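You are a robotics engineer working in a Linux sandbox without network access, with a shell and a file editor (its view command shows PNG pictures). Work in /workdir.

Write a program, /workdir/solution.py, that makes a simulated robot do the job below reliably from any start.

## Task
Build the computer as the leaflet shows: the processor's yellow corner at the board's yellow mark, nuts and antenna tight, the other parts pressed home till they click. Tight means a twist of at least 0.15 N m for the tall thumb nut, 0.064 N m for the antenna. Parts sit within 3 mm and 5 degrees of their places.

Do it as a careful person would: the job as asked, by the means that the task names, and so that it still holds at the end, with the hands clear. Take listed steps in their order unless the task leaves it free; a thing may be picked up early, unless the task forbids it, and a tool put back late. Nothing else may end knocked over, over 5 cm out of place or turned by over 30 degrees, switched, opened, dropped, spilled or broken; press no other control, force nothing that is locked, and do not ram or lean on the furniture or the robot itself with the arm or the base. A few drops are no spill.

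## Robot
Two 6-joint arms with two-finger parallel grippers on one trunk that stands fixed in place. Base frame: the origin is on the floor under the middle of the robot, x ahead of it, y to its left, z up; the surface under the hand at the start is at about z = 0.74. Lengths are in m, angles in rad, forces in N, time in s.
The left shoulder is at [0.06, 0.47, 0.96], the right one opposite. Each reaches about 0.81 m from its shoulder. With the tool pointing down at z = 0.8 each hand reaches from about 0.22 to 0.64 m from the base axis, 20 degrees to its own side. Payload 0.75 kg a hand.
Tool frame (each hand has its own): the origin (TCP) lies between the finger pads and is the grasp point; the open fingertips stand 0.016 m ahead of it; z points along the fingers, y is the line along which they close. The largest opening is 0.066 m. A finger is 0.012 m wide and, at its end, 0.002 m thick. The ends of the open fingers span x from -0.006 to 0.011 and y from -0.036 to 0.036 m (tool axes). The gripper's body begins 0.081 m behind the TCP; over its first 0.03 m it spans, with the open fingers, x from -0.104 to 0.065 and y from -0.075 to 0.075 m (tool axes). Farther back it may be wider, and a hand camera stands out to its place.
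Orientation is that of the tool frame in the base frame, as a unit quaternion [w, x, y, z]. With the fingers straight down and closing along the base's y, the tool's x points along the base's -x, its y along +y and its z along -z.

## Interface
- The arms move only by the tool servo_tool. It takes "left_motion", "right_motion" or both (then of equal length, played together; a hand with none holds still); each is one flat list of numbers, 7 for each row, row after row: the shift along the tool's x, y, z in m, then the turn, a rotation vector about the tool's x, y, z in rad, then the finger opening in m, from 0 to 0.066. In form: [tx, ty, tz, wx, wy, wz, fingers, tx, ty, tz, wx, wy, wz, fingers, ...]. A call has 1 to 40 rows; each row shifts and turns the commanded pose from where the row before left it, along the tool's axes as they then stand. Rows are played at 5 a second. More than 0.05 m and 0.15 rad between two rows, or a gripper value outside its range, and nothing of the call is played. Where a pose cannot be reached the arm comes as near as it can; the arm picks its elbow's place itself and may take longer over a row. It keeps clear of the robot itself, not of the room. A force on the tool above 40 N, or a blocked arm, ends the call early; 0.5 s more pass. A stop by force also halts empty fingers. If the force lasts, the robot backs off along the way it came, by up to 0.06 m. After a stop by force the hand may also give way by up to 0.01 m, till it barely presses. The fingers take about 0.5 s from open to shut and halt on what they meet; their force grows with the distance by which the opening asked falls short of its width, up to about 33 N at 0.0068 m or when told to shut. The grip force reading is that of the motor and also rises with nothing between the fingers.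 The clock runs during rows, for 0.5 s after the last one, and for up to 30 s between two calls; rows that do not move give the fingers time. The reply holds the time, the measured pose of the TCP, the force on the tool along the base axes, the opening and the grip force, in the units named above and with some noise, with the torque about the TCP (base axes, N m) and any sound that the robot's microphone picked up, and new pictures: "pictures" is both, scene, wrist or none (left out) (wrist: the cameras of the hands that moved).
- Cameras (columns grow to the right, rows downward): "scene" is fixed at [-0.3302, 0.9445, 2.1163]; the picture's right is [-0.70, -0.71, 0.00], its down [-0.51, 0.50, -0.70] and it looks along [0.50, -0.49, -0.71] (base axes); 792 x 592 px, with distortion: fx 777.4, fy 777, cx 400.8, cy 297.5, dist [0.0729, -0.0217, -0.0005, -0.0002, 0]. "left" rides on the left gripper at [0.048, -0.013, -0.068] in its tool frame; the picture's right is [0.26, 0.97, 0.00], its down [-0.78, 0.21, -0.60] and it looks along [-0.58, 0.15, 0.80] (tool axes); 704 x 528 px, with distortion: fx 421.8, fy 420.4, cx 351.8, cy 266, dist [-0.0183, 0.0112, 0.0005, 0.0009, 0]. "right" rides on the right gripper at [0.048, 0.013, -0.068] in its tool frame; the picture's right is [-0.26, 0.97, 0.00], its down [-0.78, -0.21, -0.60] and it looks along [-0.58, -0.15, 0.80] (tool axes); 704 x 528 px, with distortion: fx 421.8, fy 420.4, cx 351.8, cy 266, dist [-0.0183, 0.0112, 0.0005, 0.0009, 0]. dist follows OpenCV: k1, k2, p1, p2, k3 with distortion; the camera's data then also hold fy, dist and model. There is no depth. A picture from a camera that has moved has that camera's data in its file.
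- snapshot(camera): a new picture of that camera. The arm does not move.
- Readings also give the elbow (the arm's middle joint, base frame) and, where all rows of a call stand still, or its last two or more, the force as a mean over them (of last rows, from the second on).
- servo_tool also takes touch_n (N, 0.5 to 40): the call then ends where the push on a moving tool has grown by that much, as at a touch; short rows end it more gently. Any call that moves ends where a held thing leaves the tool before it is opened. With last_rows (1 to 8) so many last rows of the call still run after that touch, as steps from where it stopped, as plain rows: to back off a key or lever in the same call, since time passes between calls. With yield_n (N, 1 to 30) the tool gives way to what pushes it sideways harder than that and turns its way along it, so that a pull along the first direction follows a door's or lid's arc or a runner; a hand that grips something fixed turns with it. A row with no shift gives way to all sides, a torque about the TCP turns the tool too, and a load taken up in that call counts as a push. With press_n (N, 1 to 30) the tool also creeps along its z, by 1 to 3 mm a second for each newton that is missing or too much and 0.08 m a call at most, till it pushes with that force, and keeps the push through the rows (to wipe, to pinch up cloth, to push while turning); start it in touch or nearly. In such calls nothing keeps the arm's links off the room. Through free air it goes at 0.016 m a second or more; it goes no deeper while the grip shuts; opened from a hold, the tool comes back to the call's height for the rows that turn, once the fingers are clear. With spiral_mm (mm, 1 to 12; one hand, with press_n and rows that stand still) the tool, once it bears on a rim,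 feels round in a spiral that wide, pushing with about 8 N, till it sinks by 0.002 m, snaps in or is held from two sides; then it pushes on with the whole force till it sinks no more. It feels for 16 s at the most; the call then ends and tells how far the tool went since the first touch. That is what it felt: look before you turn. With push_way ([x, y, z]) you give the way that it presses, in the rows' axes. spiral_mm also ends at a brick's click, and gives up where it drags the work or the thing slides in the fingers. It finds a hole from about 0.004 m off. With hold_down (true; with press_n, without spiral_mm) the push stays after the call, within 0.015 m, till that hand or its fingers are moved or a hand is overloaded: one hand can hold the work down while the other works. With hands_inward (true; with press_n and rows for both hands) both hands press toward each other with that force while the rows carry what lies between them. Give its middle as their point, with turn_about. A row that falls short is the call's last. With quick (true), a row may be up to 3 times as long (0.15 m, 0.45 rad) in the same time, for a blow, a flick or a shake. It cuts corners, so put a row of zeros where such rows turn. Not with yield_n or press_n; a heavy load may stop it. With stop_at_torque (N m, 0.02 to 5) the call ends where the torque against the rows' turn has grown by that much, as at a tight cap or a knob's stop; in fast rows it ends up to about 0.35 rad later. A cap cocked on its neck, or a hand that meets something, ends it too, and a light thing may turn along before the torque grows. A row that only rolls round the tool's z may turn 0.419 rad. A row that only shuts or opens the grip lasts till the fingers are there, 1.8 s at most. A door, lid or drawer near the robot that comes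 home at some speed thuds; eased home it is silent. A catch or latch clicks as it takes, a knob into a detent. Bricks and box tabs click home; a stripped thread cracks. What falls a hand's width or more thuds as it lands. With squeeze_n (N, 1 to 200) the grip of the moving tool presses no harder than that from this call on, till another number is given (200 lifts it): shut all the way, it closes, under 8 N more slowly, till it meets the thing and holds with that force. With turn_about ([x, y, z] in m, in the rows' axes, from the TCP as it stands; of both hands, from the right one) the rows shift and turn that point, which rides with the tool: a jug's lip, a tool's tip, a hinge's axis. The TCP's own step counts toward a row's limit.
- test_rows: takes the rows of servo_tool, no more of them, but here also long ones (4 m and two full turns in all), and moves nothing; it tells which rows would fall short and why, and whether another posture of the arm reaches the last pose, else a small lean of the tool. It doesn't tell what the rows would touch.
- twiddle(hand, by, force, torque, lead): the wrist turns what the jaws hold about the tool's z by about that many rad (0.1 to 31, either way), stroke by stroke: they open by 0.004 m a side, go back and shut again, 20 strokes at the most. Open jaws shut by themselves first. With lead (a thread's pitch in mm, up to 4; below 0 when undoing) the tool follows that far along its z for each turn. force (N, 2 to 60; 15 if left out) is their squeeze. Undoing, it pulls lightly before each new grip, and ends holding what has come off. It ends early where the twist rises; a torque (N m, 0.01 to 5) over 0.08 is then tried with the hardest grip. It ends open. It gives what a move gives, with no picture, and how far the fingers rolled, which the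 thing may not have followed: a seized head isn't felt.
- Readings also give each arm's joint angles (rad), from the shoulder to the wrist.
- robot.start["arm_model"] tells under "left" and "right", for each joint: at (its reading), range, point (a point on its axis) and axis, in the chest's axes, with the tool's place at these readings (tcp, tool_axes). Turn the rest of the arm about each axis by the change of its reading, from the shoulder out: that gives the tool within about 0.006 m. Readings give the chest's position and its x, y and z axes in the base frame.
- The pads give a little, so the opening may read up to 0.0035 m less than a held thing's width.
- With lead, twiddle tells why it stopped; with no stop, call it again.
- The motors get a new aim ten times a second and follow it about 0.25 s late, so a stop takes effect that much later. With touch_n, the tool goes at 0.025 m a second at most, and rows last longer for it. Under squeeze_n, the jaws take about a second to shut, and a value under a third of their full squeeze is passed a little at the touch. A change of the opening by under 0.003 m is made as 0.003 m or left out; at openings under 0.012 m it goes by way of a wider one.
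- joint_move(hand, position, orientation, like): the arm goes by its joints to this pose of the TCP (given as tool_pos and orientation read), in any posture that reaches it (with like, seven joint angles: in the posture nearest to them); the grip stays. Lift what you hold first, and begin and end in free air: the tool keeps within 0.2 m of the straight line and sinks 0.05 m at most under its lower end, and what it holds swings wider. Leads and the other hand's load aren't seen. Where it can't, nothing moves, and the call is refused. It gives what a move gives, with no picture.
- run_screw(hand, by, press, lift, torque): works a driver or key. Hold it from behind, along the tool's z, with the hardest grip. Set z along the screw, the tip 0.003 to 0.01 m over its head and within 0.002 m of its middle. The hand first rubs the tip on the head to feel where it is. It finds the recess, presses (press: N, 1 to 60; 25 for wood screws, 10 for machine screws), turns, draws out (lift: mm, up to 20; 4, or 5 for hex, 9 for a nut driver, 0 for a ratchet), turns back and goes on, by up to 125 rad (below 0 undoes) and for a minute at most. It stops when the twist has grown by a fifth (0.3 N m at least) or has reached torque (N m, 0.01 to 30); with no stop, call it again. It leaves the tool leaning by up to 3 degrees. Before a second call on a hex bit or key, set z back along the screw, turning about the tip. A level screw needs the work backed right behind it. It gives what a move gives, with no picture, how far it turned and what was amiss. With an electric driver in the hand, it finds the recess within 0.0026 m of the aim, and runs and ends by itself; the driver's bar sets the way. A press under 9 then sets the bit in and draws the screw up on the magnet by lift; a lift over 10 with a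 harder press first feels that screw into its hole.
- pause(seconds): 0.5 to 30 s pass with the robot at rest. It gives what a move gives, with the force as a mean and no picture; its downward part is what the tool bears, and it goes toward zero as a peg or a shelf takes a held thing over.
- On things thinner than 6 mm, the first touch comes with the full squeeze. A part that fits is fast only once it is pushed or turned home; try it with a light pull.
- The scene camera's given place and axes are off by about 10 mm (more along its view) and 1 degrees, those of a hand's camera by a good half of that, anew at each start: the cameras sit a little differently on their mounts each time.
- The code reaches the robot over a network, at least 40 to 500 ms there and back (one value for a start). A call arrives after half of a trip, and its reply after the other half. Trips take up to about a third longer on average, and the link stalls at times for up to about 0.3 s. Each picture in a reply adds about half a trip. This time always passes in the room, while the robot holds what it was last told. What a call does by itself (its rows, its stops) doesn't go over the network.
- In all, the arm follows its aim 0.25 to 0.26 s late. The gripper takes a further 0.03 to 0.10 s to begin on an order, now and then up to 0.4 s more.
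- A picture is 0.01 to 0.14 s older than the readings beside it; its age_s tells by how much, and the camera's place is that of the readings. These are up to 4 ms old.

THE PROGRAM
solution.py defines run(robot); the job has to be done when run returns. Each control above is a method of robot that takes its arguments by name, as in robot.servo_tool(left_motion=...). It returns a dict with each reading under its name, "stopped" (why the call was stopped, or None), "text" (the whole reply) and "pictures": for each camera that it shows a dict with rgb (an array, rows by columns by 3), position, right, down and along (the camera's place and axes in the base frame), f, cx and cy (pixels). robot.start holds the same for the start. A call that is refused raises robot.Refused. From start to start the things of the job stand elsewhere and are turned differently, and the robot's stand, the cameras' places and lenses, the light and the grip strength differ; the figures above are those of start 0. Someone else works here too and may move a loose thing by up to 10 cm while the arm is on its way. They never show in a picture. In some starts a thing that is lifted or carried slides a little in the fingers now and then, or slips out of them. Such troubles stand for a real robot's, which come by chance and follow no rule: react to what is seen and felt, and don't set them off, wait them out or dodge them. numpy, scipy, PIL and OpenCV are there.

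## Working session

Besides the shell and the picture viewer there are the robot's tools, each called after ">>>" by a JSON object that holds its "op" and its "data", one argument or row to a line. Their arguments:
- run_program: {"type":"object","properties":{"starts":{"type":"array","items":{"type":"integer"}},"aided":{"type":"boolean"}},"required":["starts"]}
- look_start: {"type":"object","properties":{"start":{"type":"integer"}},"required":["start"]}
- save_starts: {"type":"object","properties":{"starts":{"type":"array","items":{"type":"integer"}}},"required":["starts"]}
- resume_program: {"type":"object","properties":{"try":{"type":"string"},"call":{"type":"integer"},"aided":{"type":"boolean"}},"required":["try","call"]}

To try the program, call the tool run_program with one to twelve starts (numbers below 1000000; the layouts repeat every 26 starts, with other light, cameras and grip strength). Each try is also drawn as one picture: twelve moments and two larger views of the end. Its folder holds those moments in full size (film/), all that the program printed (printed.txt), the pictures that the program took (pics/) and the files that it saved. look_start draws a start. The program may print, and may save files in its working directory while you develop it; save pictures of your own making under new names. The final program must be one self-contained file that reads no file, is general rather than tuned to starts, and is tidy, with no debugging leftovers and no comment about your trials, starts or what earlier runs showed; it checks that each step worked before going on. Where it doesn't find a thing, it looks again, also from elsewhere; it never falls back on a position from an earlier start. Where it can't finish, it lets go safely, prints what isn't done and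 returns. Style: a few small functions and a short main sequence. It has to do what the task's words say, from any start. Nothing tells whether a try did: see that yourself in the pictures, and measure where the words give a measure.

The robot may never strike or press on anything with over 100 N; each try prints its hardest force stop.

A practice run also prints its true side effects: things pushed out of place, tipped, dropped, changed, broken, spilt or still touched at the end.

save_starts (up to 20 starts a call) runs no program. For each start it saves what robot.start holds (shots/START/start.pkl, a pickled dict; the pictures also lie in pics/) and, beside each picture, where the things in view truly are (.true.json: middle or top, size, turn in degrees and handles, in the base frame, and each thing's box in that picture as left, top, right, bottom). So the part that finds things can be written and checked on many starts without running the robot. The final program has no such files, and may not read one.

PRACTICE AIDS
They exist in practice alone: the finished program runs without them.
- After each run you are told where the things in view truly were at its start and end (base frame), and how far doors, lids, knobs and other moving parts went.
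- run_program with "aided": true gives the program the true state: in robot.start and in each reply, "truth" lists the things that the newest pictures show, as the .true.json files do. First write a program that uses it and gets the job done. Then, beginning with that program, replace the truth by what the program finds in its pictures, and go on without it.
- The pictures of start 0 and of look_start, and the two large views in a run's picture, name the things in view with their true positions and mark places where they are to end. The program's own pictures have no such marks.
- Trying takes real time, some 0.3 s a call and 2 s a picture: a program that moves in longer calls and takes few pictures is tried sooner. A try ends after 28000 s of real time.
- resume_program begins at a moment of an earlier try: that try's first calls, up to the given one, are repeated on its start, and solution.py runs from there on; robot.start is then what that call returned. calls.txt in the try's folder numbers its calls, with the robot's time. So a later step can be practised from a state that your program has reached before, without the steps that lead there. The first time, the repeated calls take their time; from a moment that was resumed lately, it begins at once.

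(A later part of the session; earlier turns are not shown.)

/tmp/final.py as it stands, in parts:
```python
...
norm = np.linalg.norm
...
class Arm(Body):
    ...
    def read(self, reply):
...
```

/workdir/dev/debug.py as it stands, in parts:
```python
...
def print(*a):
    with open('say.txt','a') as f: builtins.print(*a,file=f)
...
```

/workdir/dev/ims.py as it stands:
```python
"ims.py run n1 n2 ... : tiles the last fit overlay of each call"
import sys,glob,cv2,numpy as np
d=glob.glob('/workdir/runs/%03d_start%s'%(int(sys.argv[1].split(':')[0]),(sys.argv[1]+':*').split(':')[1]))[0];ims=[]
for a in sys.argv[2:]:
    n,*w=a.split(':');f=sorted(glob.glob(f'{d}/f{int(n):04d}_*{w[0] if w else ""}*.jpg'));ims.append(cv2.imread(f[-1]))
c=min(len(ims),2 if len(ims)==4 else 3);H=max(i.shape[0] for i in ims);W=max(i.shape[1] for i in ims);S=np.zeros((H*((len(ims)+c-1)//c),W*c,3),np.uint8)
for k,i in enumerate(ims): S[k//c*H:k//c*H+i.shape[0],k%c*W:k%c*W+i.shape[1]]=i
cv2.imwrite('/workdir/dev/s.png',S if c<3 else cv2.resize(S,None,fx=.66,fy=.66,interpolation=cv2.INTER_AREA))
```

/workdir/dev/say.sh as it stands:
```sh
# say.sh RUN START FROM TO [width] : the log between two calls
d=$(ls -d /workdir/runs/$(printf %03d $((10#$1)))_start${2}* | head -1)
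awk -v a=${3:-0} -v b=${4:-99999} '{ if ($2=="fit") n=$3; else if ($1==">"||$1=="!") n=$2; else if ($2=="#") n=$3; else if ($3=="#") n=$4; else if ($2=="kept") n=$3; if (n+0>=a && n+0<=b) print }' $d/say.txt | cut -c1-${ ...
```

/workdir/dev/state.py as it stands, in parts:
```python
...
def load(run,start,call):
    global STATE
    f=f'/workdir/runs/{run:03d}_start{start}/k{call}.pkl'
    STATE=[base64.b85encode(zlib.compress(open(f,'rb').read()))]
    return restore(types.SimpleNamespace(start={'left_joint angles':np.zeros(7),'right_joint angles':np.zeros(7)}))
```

View /workdir/dev/s.png

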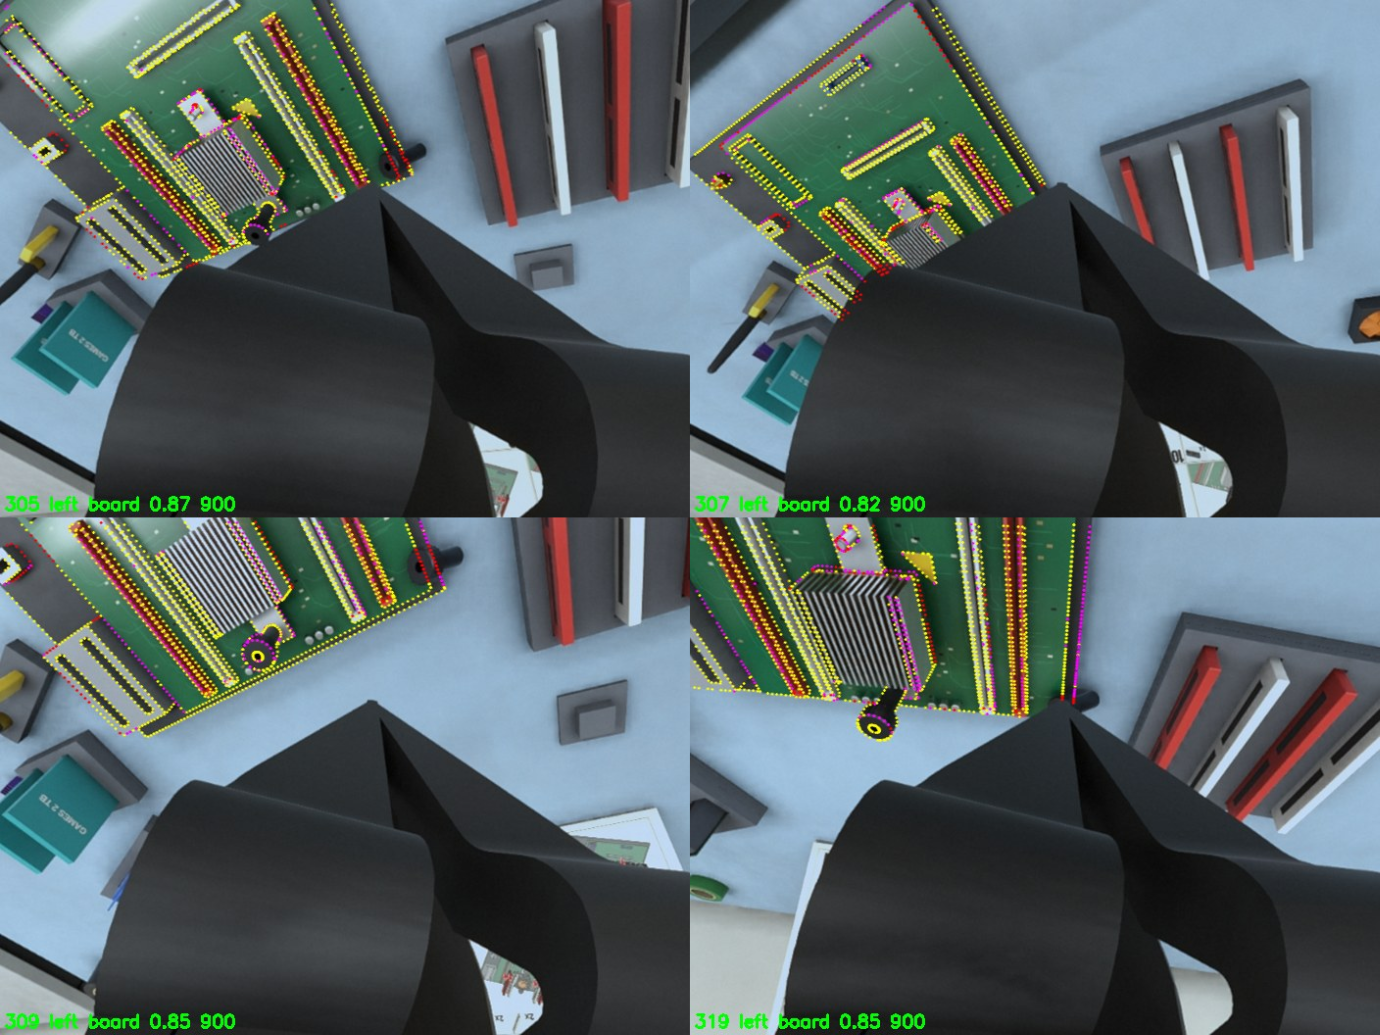

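```bash
cd /workdir && bash dev/say.sh 58 277 95 125 200 | grep -v " 0.0 0 u" | head -60; python3 dev/ims.py 58:277 119:board 121:board 123:board 131:board && python3 -c "
import cv2;i=cv2.imread('dev/s.png');cv2.imwrite('dev/s.png',cv2.resize(i,None,fx=.98,fy=.98))"
```

```text
   . fit 97 left board 0.89 900 u 1.5 [ 0.1 -1.3  0.3  0.1  0.  -0.2]
   . slid board [ 1.2 -1.4  0.2  0.  -0.   0.2] from home [-126.6    2.6   -0.6    0.     0.    -0.5]
== kept 97 drawn  t 172.6
   . ===== processor
   . plan [  0.5   0.   21.1   0.  -10.    0. ] 0.0 [-0.29  0.75  1.41 -0.05  0.81  0.08] [-0.82  0.79  1.3   0.14  0.94 -0.95]
   . left travel [0.569 0.314 0.809] spare 0.007 2
   . fit 99 left processor stand 0.92 460 u 1.3 [-0.9  0.4  0.1 -0.   0.1  0.1]
   . fit 99 left processor 0.93 370 u 0.8 [ 0.1  0.   0.1 -0.3  0.6  0.1]
   . fit 101 left processor stand 0.94 551 u 0.7 [-0.1 -0.2  0.   0.  -0.  -0. ]
   . fit 101 left processor 0.92 431 u 0.7 [ 0.  -0.   0.1 -0.2 -0.4 -0.1]
   . at grip [-0.3  0.2 -0.5 -0.3  0.3 -0. ]
narrow # 103 p [569.6 314.6 778.5] lag [ 1.  4.  2. -1.  2.  5.] F [-1.  -0.1  3.5] gap 35.5
   . on ledge [-1.3  0.3  0.7  0.1 -0.2 -0.3]
shut # 105 p [570.4 314.3 776. ] lag [-1.  4.  6.  3.  3.  1.] F [-0.6  0.   6.3] gap 32.8
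shut # 106 p [570.4 314.3 775.9] lag [-1.  4.  6.  3.  4.  1.] F [-1.5 -0.2  7.5] gap 32.8
haul # 107 p [568.3 315.  780.3] lag [ -1. -40.  -2.   2.   2.  -1.] F [-0.4 -1.1 -7.7] gap 32.8
haul # 108 p [570.8 314.2 788. ] lag [ -1. -40.  -1.   3.   4.   2.] F [ 3.2 -1.3 -6.3] gap 32.8
haul # 109 p [571.4 314.  799.5] lag [ -1. -41.  -3.   5.  13.   7.] F [ 4.8 -1.2 -6.9] gap 32.8
haul # 110 p [569.6 315.4 811.2] lag [ -2. -38. -11.   2.  18.   1.] F [-1.5  0.5 -6.7] gap 32.8
== kept 110 picked processor t 191.8
   . left travel [0.452 0.095 0.812] spare 0.0069 2
  ! 111 servo_tool {} stopped in row 13 (left hand): the held thing left the tool; the commanded pose is now the measured one []
111 mishap I have lost the processor
== kept 111 mishap  t 195.4
  ! 114 servo_tool {} None ['left hand out of reach, approached as far as the arm can: row 3 (row 3: the arm is stretched; short by 0.008 m and 0.017 rad)']
   . left travel [0.442 0.25  1.002] spare 0.007 1
   . fit 119 left board 0.94 900 u 0.4 [ 0.1 -0.   0.2 -0.  -0.   0.1]
   . fit 119 left processor stand 1.0 64 u 1.1 [-0.7 -0.3 -0.2 -0.   0.   0. ]
   . fit 119 left memory rack 0.89 74 u 1.2 [ 0.7 -0.4 -0.  -0.  -0.  -0. ]
   . fit 119 left drive rack 0.99 114 u 0.7 [-0.4  0.2 -0.1  0.   0.  -0. ]
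   . fit 119 left card rack 0.84 288 u 0.9 [-0.4  0.1 -0.2  0.   0.  -0. ]
   . fit 119 left cooler 0.68 212 u 0.3 [ 0.  -0.2  0.1  0.  -0.   0. ]
   . fit 119 left thumb nut 1.0 5 u 0.2 [ 0.1 -0.1 -0.  -0.  -0.   0.1]
   . fit 119 left fan 0.8 107 u 0.4 [ 0.2 -0.2 -0.1 -0.   0.   0. ]
   . fit 119 left processor 0.43 135 u 1.7 [-0.4  2.4 -0.3  1.3  7.4  1.5]
   . recognise processor True processor stand 0.426 0.62 [0. 0.] 0
   . fit 119 left processor 0.37 121 u 2.9 [-8.6 -1.5  0.3 -0.2 -1.4  0.1]
   . recognise processor True board 0.3665 0.62 [0. 0.] 0
   . fit 119 left processor 0.21 129 u 2.5 [14.2  8.7  5.2 -5.1  1.7  8. ]
   . recognise processor True board 0.2132 0.62 [0.069 0.095] -11
   . fit 119 left processor 0.08 134 u 0.8 [ 0.6  6.3  0.   0.  -0.   0.5]
   . recognise processor True table 0.077 0.5241 [0.535 0.261] -60
   . left travel [0.362 0.3   1.002] spare 0.007 1
   . fit 121 left board 0.91 900 u 0.6 [ 0.1  0.   0.2 -0.  -0.  -0.1]
   . fit 121 left processor stand 1.0 32 u 0.2 [-0.   0.1  0.   0.  -0.   0. ]
   . fit 121 left memory rack 0.84 641 u 0.9 [ 0.2  0.  -0.2 -0.   0.   0. ]
   . fit 121 left drive rack 0.97 151 u 0.6 [-0.3 -0.1 -0.1  0.   0.  -0. ]
   . fit 121 left card rack 0.82 265 u 0.6 [-0.3  0.  -0.1  0.   0.  -0. ]
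   . fit 121 left thumb nut 0.93 80 u 0.7 [ 0.4  0.1  0.1  0.  -0.  -0.4]
   . fit 121 left fan 0.94 53 u 0.6 [ 0.3 -0.   0.1  0.  -0.  -0. ]
   . fit 121 left processor 0.38 63 u 0.1 [-0.1 -0.1 -0.1 -0.2  0.1 -0. ]
   . recognise processor True processor stand 0.376 0.62 [0. 0.] 0
   . fit 121 left processor 0.31 91 u 0.5 [ 1.4 -0.3  0.7 -0.2  0.3 -0.2]
   . recognise processor True board 0.3092 0.62 [0. 0.] 0
   . fit 121 left processor 0.1 8 u 0.2 [-0.9  0.4 -0.8  0.2 -0.2 -0.3]
   . recognise processor True board 0.0 0.62 [0.069 0.095] -11
   . fit 121 left processor 0.04 66 u 0.0 [ 0.   0.2 -0.   0.   0.  -0. ]
   . recognise processor True table 0.0363 0.5097 [0.655 0.471] 90
   . left travel [0.503 0.202 1.002] spare 0.007 1
   . fit 123 left board 0.92 900 u 0.6 [-0.   0.3  0.1  0.  -0.  -0. ]
```

View /workdir/dev/s.png

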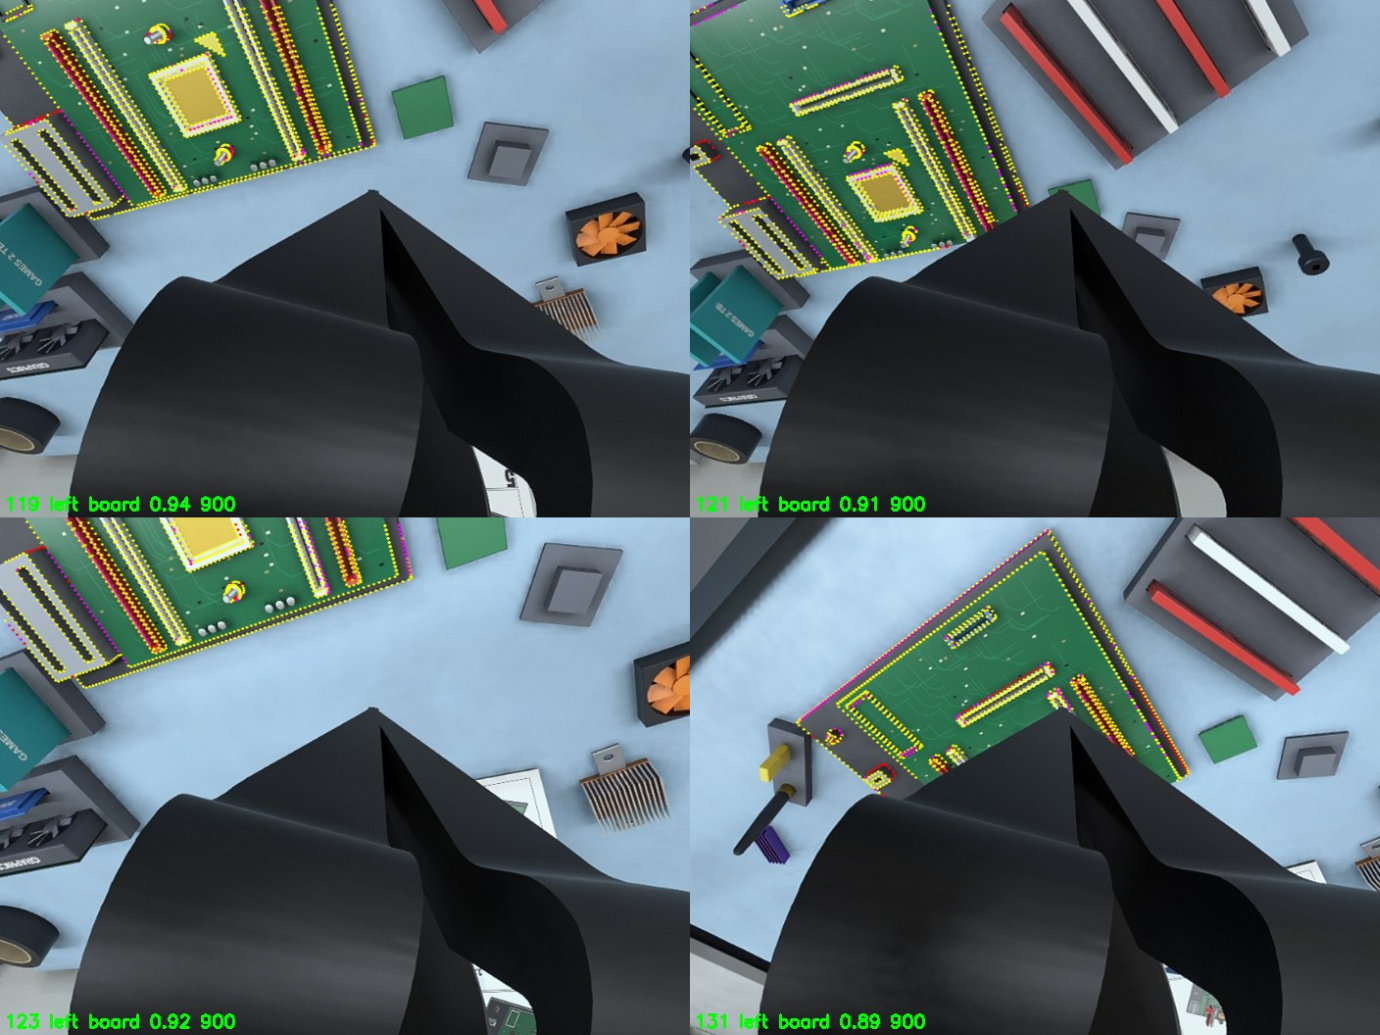

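```bash
cd /workdir && for d in runs/*; do if grep -q "held thing left" $d/say.txt 2>/dev/null; then n=$(grep -c "held thing left" $d/say.txt); echo "$d: $(grep -A2 "held thing left" $d/say.txt | grep -E "held thing left|mishap" | grep -v kept | sed -e 's/servo_tool {} stopped in//' -e 's/the held thing left the tool; the commanded pose is now the measured one//' | tr '\n' ' ' | cut -c1-220) => $(tail -2 $d/printed.txt | head -1 | cut -c1-60)"; fi; done; ls -d runs/0[45]* | awk -F_ '{print $1}' | uniq -c
```

```text
runs/034_start36:   ! 96  row 5 (left hand):  [] 96 mishap I have lost the processor   ! 793  row 10 (right hand):  [] 793 mishap I have lost the heat sink  => The computer is built.
runs/035_start34:   ! 117  row 5 (left hand):  [] 117 mishap I have lost the processor  => The computer is built.
runs/035_start40:   ! 77  row 6 (left hand):  []  => Not done: thumb nut
runs/043_start92:   ! 80  row 5 (left hand):  []  => The computer is built.
runs/046_start45:   ! 753  row 5 (right hand):  [] 753 mishap I have lost the heat sink  => The computer is built.
runs/046_start63:   ! 170  row 5 (left hand):  [] 170 mishap I have lost the thumb nut  => The computer is built.
runs/052_start223:   ! 931  row 23 (right hand):  ['heard: thud, thud'] 931 mishap I have lost the graphics card  => Not done: graphics card
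runs/052_start231:   ! 144  row 4 (left hand):  [] 144 mishap I have lost the cooler  => The computer is built.
runs/053_start223:   ! 937  row 9 (right hand):  []  => 
runs/057_start248:   ! 77  row 5 (left hand):  []  => Not done: cooler, thumb nut, thumb nut, fan, white memory st
runs/058_start265:   ! 295  row 11 (left hand):  ['heard: thud'] 295 mishap I have lost the thumb nut  => Not done: thumb nut
runs/058_start274:   ! 81  row 5 (left hand):  []  => The computer is built.
runs/058_start277:   ! 111  row 13 (left hand):  [] 111 mishap I have lost the processor  => Not done: processor, cooler, thumb nut, thumb nut, fan, whit
runs/058_start281:   ! 76  row 4 (left hand):  [] 76 mishap I have lost the processor  => The computer is built.
      1 runs/040
      1 runs/041
      1 runs/042
     12 runs/043
      1 runs/044
      1 runs/045
     12 runs/046
      1 runs/047
      1 runs/048
      1 runs/049
      1 runs/050
      1 runs/051
     12 runs/052
      1 runs/053
      1 runs/054
      1 runs/055
      1 runs/056
     12 runs/057
     12 runs/058
```

```bash
cd /workdir && for x in 034:36:96 035:34:117 058:281:76 058:277:111 046:45:753 034:36:793 046:63:170 052:231:144 058:262:136; do IFS=: read r s c <<< "$x"; echo "--- $x"; bash dev/say.sh $r $s $((c-8)) $((c)) 170 | grep -v "fit " | tail -9; done; for d in runs/04[36]* runs/05[278]*; do grep -H "mishap" $d/printed.txt | sed 's/runs\///; s/\/printed.txt//'; done
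```

```text
--- 034:36:96
narrow # 92 p [684.4 313.5 780.8] lag [-0.  5. -1. -1. -1.  0.] F [-8.4  2.4  2.8] gap 35.5
   . on ledge [-2.1 -0.6 -1.3  0.  -0.  -0.2]
shut # 95 p [684.4 311.7 780.2] lag [  1. -22.  12.  -0.  -7.   5.] F [11.3 -2.2 -0.1] gap 32.6
  ! 96 servo_tool {} stopped in row 5 (left hand): the held thing left the tool; the commanded pose is now the measured one []
96 mishap I have lost the processor
== kept 96 mishap  t 191.8
   . left travel [0.579 0.344 1.013] spare 0.007 1
--- 035:34:117
narrow # 112 p [732.9 301.5 778.9] lag [ 0.  4.  2. -7.  0. 12.] F [-10.9   2.5   2.2] gap 35.9
   . on ledge [ 0.8  0.6  0.5  0.3 -0.1 -0.5]
shut # 115 p [732.8 301.  776. ] lag [-1. 10. -6.  0. 10.  1.] F [-9.6  2.7  5.4] gap 32.8
== kept 116 picked processor t 228.1
   . left travel [0.426 0.147 0.812] spare 0.0059 2
  ! 117 servo_tool {} stopped in row 5 (left hand): the held thing left the tool; the commanded pose is now the measured one []
117 mishap I have lost the processor
== kept 117 mishap  t 230.4
   . left travel [0.582 0.268 0.992] spare 0.007 1
--- 058:281:76
narrow # 72 p [660.5 263.  778.6] lag [-0.  3.  6. -5. -2. 11.] F [-19.5   8.8   3.7] gap 36.0
   . on ledge [-2.3 -1.1 -1.4 -0.  -0.2 -0.5]
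shut # 74 p [661.8 262.  779.6] lag [  1. -24.  15.  -1.  -8.   8.] F [14.8 -6.  -0.9] gap 32.6
shut # 75 p [661.8 262.  779.7] lag [  1. -24.  15.  -1.  -7.   8.] F [12.8 -4.9 -0.4] gap 32.6
  ! 76 servo_tool {} stopped in row 4 (left hand): the held thing left the tool; the commanded pose is now the measured one []
76 mishap I have lost the processor
== kept 76 mishap  t 152.0
   . left travel [0.572 0.301 1.005] spare 0.007 1
--- 058:277:111
haul # 107 p [568.3 315.  780.3] lag [ -1. -40.  -2.   2.   2.  -1.] F [-0.4 -1.1 -7.7] gap 32.8
haul # 108 p [570.8 314.2 788. ] lag [ -1. -40.  -1.   3.   4.   2.] F [ 3.2 -1.3 -6.3] gap 32.8
haul # 109 p [571.4 314.  799.5] lag [ -1. -41.  -3.   5.  13.   7.] F [ 4.8 -1.2 -6.9] gap 32.8
haul # 110 p [569.6 315.4 811.2] lag [ -2. -38. -11.   2.  18.   1.] F [-1.5  0.5 -6.7] gap 32.8
== kept 110 picked processor t 191.8
   . left travel [0.452 0.095 0.812] spare 0.0069 2
  ! 111 servo_tool {} stopped in row 13 (left hand): the held thing left the tool; the commanded pose is now the measured one []
111 mishap I have lost the processor
== kept 111 mishap  t 195.4
--- 046:45:753
shut # 751 p [ 515.  -230.4  763.8] lag [ 1.  5.  1. -1.  1.  6.] F [-1.1 -1.   3.2] gap 21.1
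haul # 752 p [ 514.1 -230.8  771.5] lag [  0. -36.   3.   1.  -0.  -4.] F [ 7.   4.1 -8.1] gap 21.1
  ! 753 servo_tool {} stopped in row 5 (right hand): the held thing left the tool; the commanded pose is now the measured one []
753 mishap I have lost the heat sink
== kept 753 mishap  t 1481.9
   . right travel [ 0.423 -0.286  1.004] spare 0.007 1
--- 034:36:793
shut # 792 p [ 484.5 -276.9  763.3] lag [ 1.  5. -1. -6.  1. 12.] F [-4.2 -1.4  4. ] gap 21.1
  ! 793 servo_tool {} stopped in row 10 (right hand): the held thing left the tool; the commanded pose is now the measured one []
793 mishap I have lost the heat sink
== kept 793 mishap  t 1426.8
   . right travel [ 0.388 -0.328  1.01 ] spare 0.007 1
--- 046:63:170
haul # 167 p [494.7 401.2 789.6] lag [ -1. -36.   0.   3.  -6.   3.] F [ 3.6 -0.1 -5.8] gap 19.5
haul # 168 p [499.3 402.4 807.2] lag [ -2. -33.   2.   1.  -1.   5.] F [ 6.3 -0.4 -7.7] gap 19.5
haul # 169 p [496.1 402.3 816.5] lag [ -3. -34.  -2.  -0.   2.   3.] F [ 4.5  0.  -6.6] gap 19.5
== kept 169 picked thumb nut t 295.9
   . left travel [0.447 0.052 0.851] spare 0.0005 2
  ! 170 servo_tool {} stopped in row 5 (left hand): the held thing left the tool; the commanded pose is now the measured one []
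170 mishap I have lost the thumb nut
== kept 170 mishap  t 297.9
   . left travel [0.415 0.369 1.006] spare 0.007 1
--- 052:231:144
haul # 141 p [642.9 344.3 784.9] lag [ -1. -41.   1.  -0.   4.   7.] F [14.1 -3.3 -7.8] gap 55.4
haul # 142 p [643.5 344.6 796.4] lag [ -2. -40.  -7.  -4.  11.  15.] F [ 8.3 -1.9 -7.9] gap 55.4
haul # 143 p [642.8 343.8 809.4] lag [ -3. -36. -16.  -2.  19.  13.] F [ 8.  -2.3 -8.4] gap 55.4
== kept 143 picked cooler t 274.6
   . left travel [0.421 0.073 0.841] spare 0.007 2
  ! 144 servo_tool {} stopped in row 4 (left hand): the held thing left the tool; the commanded pose is now the measured one []
144 mishap I have lost the cooler
== kept 144 mishap  t 276.3
   . left travel [0.538 0.364 1.005] spare 0.007 1
--- 058:262:136
  > 132 [-0.9 -0.   0.5  0.2  0.5  0.4] [-0.7 -0.1  0.3  0.5  0.4  0.5] 0.78 F [-0.2 -0.3 -6.7] true z 23 [-2.6 -1.2 -0.2] 0
== kept 132 placed processor t 234.3
   . ===== cooler
   . right travel [ 0.3  -0.46  1.02] spare 0.007 1
   . plan [ -7.1   0.   33.3   0.  -35.    0. ] 0.0 [-0.22  1.05  0.94  0.35  0.56 -0.5 ] [-0.95  0.65  1.64  0.88  0.63 -1.56]
   . left travel [0.727 0.363 0.815] spare 0.007 2
136 mishap I have lost the cooler
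== kept 136 mishap  t 244.6
   . left travel [0.624 0.363 0.998] spare 0.007 1
043_start78:113 mishap I have lost the cooler
043_start78:123 mishap I cannot get hold of the cooler
043_start78:129 mishap I cannot get hold of the cooler
043_start78:135 mishap I cannot get hold of the cooler
043_start78:141 mishap I cannot get hold of the cooler
043_start78:147 mishap I cannot get hold of the cooler
043_start80:132 mishap I have lost the cooler
043_start82:84 mishap the fingers have missed the processor
043_start82:153 mishap the right arm does not get through
043_start82:162 mishap the right arm does not get through
043_start82:171 mishap the right arm does not get through
043_start82:180 mishap the right arm does not get through
043_start82:189 mishap the right arm does not get through
043_start82:198 mishap the right arm does not get through
043_start82:206 mishap the left arm does not get through
043_start82:219 mishap the left arm does not get through
043_start82:232 mishap the left arm does not get through
043_start82:245 mishap the left arm does not get through
043_start82:258 mishap the left arm does not get through
043_start82:271 mishap the left arm does not get through
043_start84:120 mishap I have lost the cooler
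043_start86:882 mishap the fingers have slipped off the antenna
043_start88:708 mishap I have lost the heat sink
043_start92:84 mishap the board has not come along
043_start94:277 mishap I cannot reach the thumb nut
043_start94:283 mishap I cannot reach the thumb nut
043_start94:289 mishap I cannot reach the thumb nut
043_start94:295 mishap I cannot reach the thumb nut
043_start94:301 mishap I cannot reach the thumb nut
043_start94:307 mishap I cannot reach the thumb nut
043_start94:765 mishap the heat sink does not go in
043_start94:863 mishap the heat sink does not go in
043_start99:153 mishap something has stopped the left hand
046_start45:270 mishap I have lost the thumb nut
046_start45:753 mishap I have lost the heat sink
046_start53:263 mishap I have lost the thumb nut
046_start55:105 mishap the fingers have missed the processor
046_start55:166 mishap the fingers have missed the cooler
046_start55:175 mishap the left arm does not reach its aim
046_start55:189 mishap the fingers have missed the cooler
046_start55:211 mishap the fingers have missed the cooler
046_start55:216 mishap I cannot reach the cooler
046_start55:239 mishap I cannot reach the cooler
046_start57:928 mishap the right arm does not reach its aim
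046_start57:938 mishap the right arm does not get through
046_start57:946 mishap the right arm does not get through
046_start57:954 mishap the right arm does not get through
046_start57:962 mishap the right arm does not get through
046_start57:970 mishap the right arm does not get through
046_start58:276 mishap I have lost the thumb nut
046_start61:147 mishap I have lost the thumb nut
046_start63:170 mishap I have lost the thumb nut
052_start221:107 mishap the fingers have missed the processor
052_start221:114 mishap I have lost the processor stand
052_start223:314 mishap I have lost the thumb nut
052_start223:931 mishap I have lost the graphics card
052_start231:144 mishap I have lost the cooler
057_start248:81 mishap the board has not come along
058_start223:912 mishap the fingers have missed the sound card
058_start223:929 mishap the fingers have missed the sound card
058_start223:946 mishap the fingers have missed the sound card
058_start223:962 mishap the fingers have missed the sound card
058_start223:981 mishap the fingers have missed the sound card
058_start223:998 mishap the fingers have missed the sound card
058_start261:886 mishap the fingers have missed the sound card
058_start261:906 mishap the fingers have missed the sound card
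058_start261:926 mishap the fingers have missed the sound card
058_start261:942 mishap the fingers have missed the sound card
058_start261:1001 mishap the fingers have missed the sound card
058_start261:1015 mishap the fingers have missed the sound card
058_start261:1034 mishap the fingers have missed the sound card
058_start261:1047 mishap the fingers have missed the sound card
058_start261:1065 mishap the fingers have missed the sound card
058_start261:1085 mishap the fingers have missed the sound card
058_start262:136 mishap I have lost the cooler
058_start262:905 mishap the fingers have missed the sound card
058_start262:923 mishap the fingers have missed the sound card
058_start262:942 mishap the fingers have missed the sound card
058_start262:960 mishap the fingers have missed the sound card
058_start262:984 mishap the right arm does not get through
058_start262:992 mishap the right arm does not get through
058_start262:1017 mishap I have lost the card rack
058_start265:295 mishap I have lost the thumb nut
058_start269:916 mishap the fingers have missed the sound card
058_start269:935 mishap the fingers have missed the sound card
058_start269:953 mishap the fingers have missed the sound card
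058_start269:971 mishap the fingers have missed the sound card
058_start269:990 mishap the fingers have missed the sound card
058_start269:1004 mishap the fingers have missed the sound card
058_start272:101 mishap I have lost the cooler
058_start272:857 mishap the fingers have missed the sound card
058_start272:875 mishap the fingers have missed the sound card
058_start272:893 mishap the fingers have missed the sound card
058_start272:913 mishap the fingers have missed the sound card
058_start272:931 mishap the fingers have missed the sound card
058_start272:947 mishap the fingers have missed the sound card
058_start274:85 mishap the board has not come along
058_start277:111 mishap I have lost the processor
058_start281:76 mishap I have lost the processor
```

```bash
cd /workdir && python3 dev/lg.py 58:262 975 993 right | cut -c1-220; ls runs/058_start262/film; cat dev/lg.py
```

```text
975 1785.9 3 [1 0 0] [ 0.033  1.065  1.035  1.34   0.812 -1.801] F [-7.9, -0.7, 3.2] gap 0.0445 [ 707.2 -307.6  803.9] 
976 1787.8 3 [0 0 0] [ 0.033  1.065  1.035  1.342  0.812 -1.812] F [-16.0, -0.5, 5.3] gap 0.0269 [ 707.4 -307.3  804. ] 
977 1789.1 3 [0 0 0] [ 0.033  1.066  1.034  1.342  0.812 -1.81 ] F [-15.1, -0.2, 5.1] gap 0.0269 [ 707.5 -307.3  803.9] 
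978 1791.3 8 [5 5 5 5 5 5 5 0] [ 0.033  1.053  1.051  1.333  0.81  -1.805] F [22.5, 0.3, -12.1] gap 0.0269 [ 704.7 -307.9  804.5] 
979 1792.8 4 [4 4 4 0] [ 0.033  1.052  1.045  1.319  0.813 -1.782] F [-3.0, 0.3, -9.2] gap 0.0269 [ 705.  -307.7  806.2] 
980 1794.2 4 [3 3 3 0] [ 0.033  1.045  1.044  1.332  0.817 -1.794] F [7.3, 0.8, -12.1] gap 0.0269 [ 706.6 -306.8  812.4] 
981 1795.9 4 [5 5 5 0] [ 0.033  1.043  1.046  1.3    0.823 -1.759] F [-6.5, 0.6, -0.4] gap 0.0269 [ 703.4 -307.5  809.5] stopped in row 4 (ri
982 1798.3 40 [15 15 15 15 15 15 14 14] [ 0.033  1.035  1.011  1.166  0.887 -1.562] F [7.7, -0.7, -0.7] gap 0.0269 [ 694.4 -306.5  812.6] stopped in row 8 (ri
983 1801.2 40 [8 8 8 8 8 8 8 8] [ 0.032  1.024  0.999  1.091  0.934 -1.452] F [-7.6, -0.1, 0.4] gap 0.0269 [ 686.7 -307.3  815.2] stopped in row 11 (r
984 1805.7 40 [5 5 5 5 5 5 5 5] [ 0.032  1.014  0.97   0.997  1.009 -1.304] F [-5.9, -0.4, 0.3] gap 0.0269 [ 676.9 -308.3  821. ] stopped in row 19 (r
985 1807.1 0 [] [ 0.032  1.014  0.969  0.997  1.009 -1.306] F [-3.7, 0.5, -0.2] gap 0.0269 [ 676.9 -308.2  820.9] 
986 1808.4 0 [] [ 0.032  1.014  0.969  0.997  1.009 -1.306] F [-4.4, -0.9, -0.2] gap 0.0269 [ 676.9 -308.2  820.9] 
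987 1809.2 0 [] [ 0.032  1.014  0.969  0.997  1.009 -1.306] F [-4.1, 0.2, -0.4] gap 0.0269 [ 676.9 -308.2  820.8] 
988 1810.7 4 [0 0 0 0] [ 0.032  1.014  0.969  0.997  1.009 -1.307] F [-4.8, -0.2, 0.5] gap 0.0269 [ 677.  -308.2  820.8] 
989 1813.2 9 [7 7 7 7 7 7 7 7] [ 0.031  1.005  0.961  0.953  1.057 -1.229] F [27.9, 1.1, -21.8] gap 0.0269 [ 669.1 -308.9  824.3] 
990 1814.4 40 [15 15 15 14 14 14 14 14] [ 0.031  1.004  0.952  0.932  1.076 -1.21 ] F [7.1, 0.4, -0.4] gap 0.0269 [ 667.2 -309.9  825.7] stopped in row 3 (ri
991 1818.0 40 [8 8 8 8 8 8 8 8] [ 0.031  1.     0.885  0.859  1.194 -1.047] F [-5.5, -0.5, -2.2] gap 0.0269 [ 657.6 -310.5  840.9] stopped in row 14 (r
992 1821.8 40 [5 5 5 5 5 5 5 5] [ 0.032  0.95   0.996  0.857  1.185 -1.063] F [-10.0, -0.5, -0.3] gap 0.0269 [ 638.7 -311.3  836.2] stopped in row 10 (r
993 1823.2 0 [] [ 0.033  0.949  0.995  0.855  1.185 -1.065] F [-9.2, 1.2, -0.7] gap 0.0269 [ 638.7 -311.2  836.1] 
00_0s.png
01_51s.png
02_114s.png
03_184s.png
04_287s.png
05_449s.png
06_696s.png
07_859s.png
08_1062s.png
09_1312s.png
10_1700s.png
11_2021s.png
"lg.py run from to side"
import pickle,numpy as np,sys,glob
np.set_printoptions(precision=3,suppress=True,linewidth=200)
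D=pickle.load(open(glob.glob('/workdir/runs/%03d_start%s'%(int(sys.argv[1].split(':')[0]),(sys.argv[1]+':*').split(':')[1]))[0]+'/log.pkl','rb'))['log'];s=sys.argv[4];k=int(s=='right')
for l in D:
    if int(sys.argv[2])<=l['n']<=int(sys.argv[3]):
        r=l['r'];m=np.reshape(l['args'].get(s+'_motion',[]),(-1,7))
        print(l['n'],r['clock'],len(m),(np.linalg.norm(m[:8,:3],axis=1)*1e3).round().astype(int),l['q'][k],'F',r[s+'_ft_force'],'gap',r[s+'_finger_gap'],np.array(r[s+'_tool_pos'])*1e3,(r['stopped'] or '')[:20])
```

```bash
cd /workdir && python3 dev/ims.py 58:262 968:graphics 970:graphics 1000:card 1015:card_rack && python3 -c "
import cv2;i=cv2.imread('dev/s.png');cv2.imwrite('dev/s.png',cv2.resize(i,None,fx=.98,fy=.98))"
```

```text
(no output)
```

View /workdir/dev/s.png

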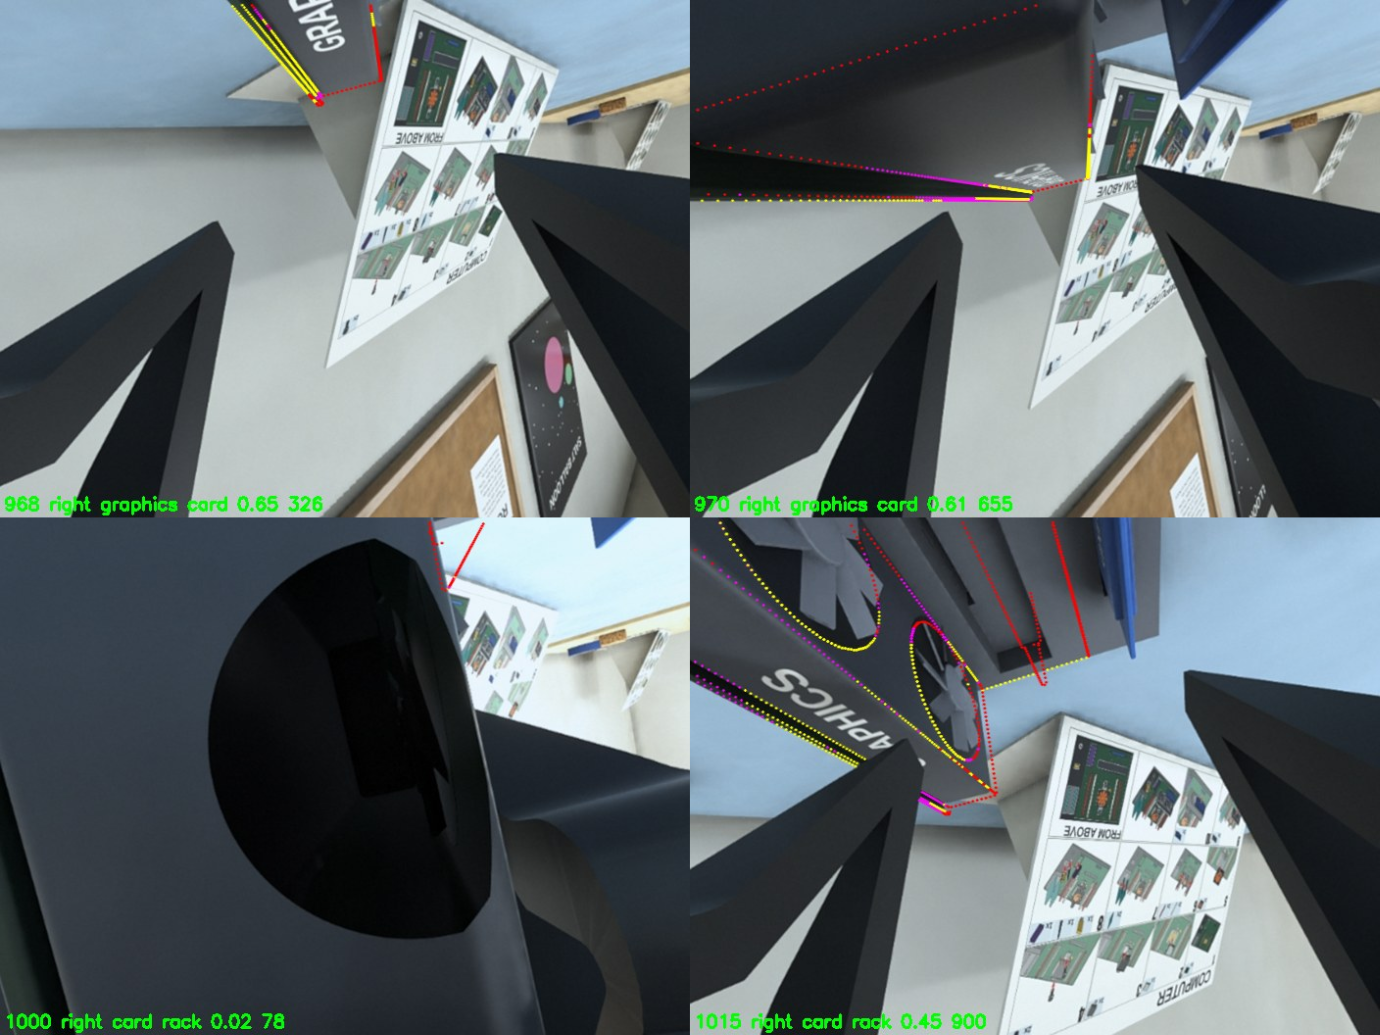

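```bash
cd /workdir && cat > dev/gpupicks.py <<'EOF'
import pickle,glob,re,numpy as np,sys
np.set_printoptions(precision=2,suppress=True,linewidth=200)
rows=[]
for d in sorted(glob.glob('runs/0[4-9]*')):
    try: s=open(d+'/say.txt').read(); L={l['n']:l for l in pickle.load(open(d+'/log.pkl','rb'))['log']}
    except Exception: continue
    for m in re.finditer(r'== kept (\d+) picked graphics card',s):
        n=int(m.group(1)); pre=s[:m.start()]; k=[int(x) for x in re.findall(r'shut # (\d+)',pre)]
        if not k or k[-1] not in L or n+1 not in L: continue
        k=k[-1]; p=np.array(L[k]['r']['right_tool_pos']); q=L[k]['q'][1]
        lag=min(L[j]['lag'][1][1] for j in range(k+1,n+1))
        stops=sum(bool(L[j]['r']['stopped']) for j in range(k+1,n+4) if j in L)
        rise=L[n]['r']['right_tool_pos'][2]-p[2]
        fmax=max(np.linalg.norm(L[j]['r']['right_ft_force']) for j in range(k+1,n+1))
        rows.append((np.hypot(p[0]-.06,p[1]+.47),d[5:],q,n-k,lag*1e3,rise*1e3,fmax,stops))
for r in sorted(rows,key=lambda r:r[0]): print('%.3f'%r[0],r[1],r[2],'hauls',r[3],'lag %.0f rise %.0f F %.0f'%r[4:7],'stops',r[7])
EOF
python3 dev/gpupicks.py
```

```text
0.588 058_start265 [ 0.16  0.92  1.09  0.59  1.03 -1.51] hauls 5 lag -43 rise 32 F 19 stops 0
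0.589 046_start57 [ 0.18  0.91  1.04  0.48  1.07 -1.44] hauls 5 lag -43 rise 35 F 13 stops 0
0.590 052_start215 [ 0.13  0.86  1.16  0.75  1.   -1.48] hauls 4 lag -32 rise 40 F 18 stops 0
0.591 052_start211 [ 0.11  0.88  1.13  0.75  1.03 -1.63] hauls 4 lag -31 rise 40 F 19 stops 0
0.592 046_start63 [ 0.1   0.89  1.08  0.49  1.01 -1.36] hauls 4 lag -29 rise 34 F 23 stops 0
0.592 058_start271 [ 0.07  0.9   1.12  0.62  0.98 -1.48] hauls 4 lag -24 rise 34 F 22 stops 0
0.594 043_start89 [ 0.1   0.89  1.07  0.5   1.01 -1.38] hauls 5 lag -42 rise 38 F 21 stops 0
0.598 058_start274 [0.09 0.92 1.1  0.68 0.98 1.59] hauls 5 lag -44 rise 32 F 21 stops 0
0.604 043_start88 [ 0.21  0.88  1.16  0.82  0.94 -1.55] hauls 4 lag -29 rise 37 F 23 stops 0
0.604 058_start266 [ 0.05  0.92  1.12  0.81  0.96 -1.56] hauls 4 lag -32 rise 36 F 21 stops 0
0.606 043_start92 [ 0.14  0.92  1.01  0.54  1.04 -1.38] hauls 4 lag -32 rise 34 F 21 stops 0
0.606 043_start84 [ 0.08  0.91  1.07  0.66  0.99 -1.42] hauls 4 lag -32 rise 35 F 18 stops 0
0.607 052_start218 [ 0.21  0.9   1.13  0.83  0.95 -1.56] hauls 5 lag -43 rise 36 F 21 stops 0
0.608 046_start45 [ 0.18  0.93  1.11  0.85  0.98 -1.65] hauls 5 lag -37 rise 35 F 25 stops 0
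0.608 052_start212 [ 0.17  0.9   1.12  0.77  0.93 -1.55] hauls 4 lag -29 rise 35 F 23 stops 0
0.609 046_start58 [ 0.08  0.92  1.03  0.66  1.02 -1.43] hauls 5 lag -41 rise 36 F 24 stops 0
0.609 058_start279 [ 0.2   0.91  1.18  0.89  0.87 -1.63] hauls 4 lag -33 rise 35 F 19 stops 0
0.614 046_start43 [ 0.15  0.93  1.07  0.81  0.97 -1.47] hauls 4 lag -29 rise 36 F 21 stops 0
0.618 043_start91 [ 0.06  0.93  1.02  0.64  0.97 -1.45] hauls 7 lag -51 rise 40 F 26 stops 0
0.619 046_start51 [ 0.2   0.94  1.1   0.88  0.93 -1.56] hauls 5 lag -43 rise 39 F 20 stops 0
0.621 052_start228 [ 0.22  0.91  1.1   0.79  0.9  -1.46] hauls 4 lag -32 rise 33 F 18 stops 0
0.623 046_start61 [ 0.13  0.91  1.1   0.81  0.88 -1.47] hauls 5 lag -39 rise 34 F 22 stops 0
0.625 052_start224 [ 0.22  0.93  1.11  0.84  0.85 -1.55] hauls 5 lag -43 rise 33 F 22 stops 0
0.626 043_start80 [ 0.13  0.9   1.12  0.78  0.83 -1.36] hauls 5 lag -45 rise 39 F 19 stops 0
0.626 058_start269 [ 0.1   0.94  1.13  0.97  0.86 -1.64] hauls 5 lag -44 rise 36 F 23 stops 0
0.627 043_start94 [ 0.22  0.94  1.09  0.83  0.86 -1.56] hauls 5 lag -44 rise 37 F 24 stops 0
0.628 046_start54 [ 0.13  0.91  1.1   0.77  0.84 -1.36] hauls 8 lag -45 rise 37 F 19 stops 0
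0.631 043_start86 [ 0.19  0.92  1.13  0.91  0.82 -1.46] hauls 5 lag -43 rise 37 F 24 stops 0
0.631 052_start216 [ 0.16  0.93  1.17  1.09  0.83 -1.66] hauls 5 lag -45 rise 35 F 23 stops 0
0.631 052_start208 [ 0.1   0.93  1.1   0.88  0.85 -1.43] hauls 4 lag -32 rise 34 F 22 stops 0
0.633 046_start53 [ 0.23  0.98  1.01  0.8   0.91 -1.42] hauls 4 lag -34 rise 31 F 20 stops 0
0.635 058_start281 [ 0.15  0.98  1.1   1.05  0.88 -1.72] hauls 5 lag -44 rise 34 F 22 stops 0
0.636 043_start99 [ 0.16  0.97  1.03  0.91  0.92 -1.58] hauls 5 lag -45 rise 33 F 17 stops 0
0.640 052_start226 [ 0.16  0.92  1.12  0.85  0.76 -1.54] hauls 5 lag -42 rise 33 F 25 stops 0
0.641 046_start64 [ 0.2   0.95  1.02  0.74  0.86 -1.44] hauls 4 lag -29 rise 37 F 26 stops 0
0.641 043_start96 [ 0.15  0.98  1.01  0.84  0.88 -1.6 ] hauls 6 lag -49 rise 37 F 24 stops 0
0.647 052_start231 [ 0.03  0.91  1.14  0.99  0.73 -1.47] hauls 6 lag -51 rise 36 F 24 stops 0
0.654 041_start75 [ 0.02  1.01  0.9   0.82  0.94 -1.36] hauls 6 lag -94 rise 9 F 38 stops 2
0.656 058_start261 [ 0.19  0.96  1.26  1.52  0.61 -1.92] hauls 5 lag -45 rise 36 F 21 stops 0
0.660 046_start48 [ 0.29  0.96  1.11  1.03  0.67 -1.5 ] hauls 5 lag -45 rise 37 F 25 stops 0
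0.668 058_start262 [ 0.03  1.07  1.03  1.34  0.81 -1.81] hauls 4 lag -55 rise 6 F 26 stops 4
0.680 052_start223 [ 0.07  0.99  1.15  1.46  0.57 -1.8 ] hauls 5 lag -48 rise 36 F 23 stops 2
0.680 058_start223 [ 0.06  1.02  1.14  1.49  0.59 -1.85] hauls 5 lag -35 rise 37 F 21 stops 0
```

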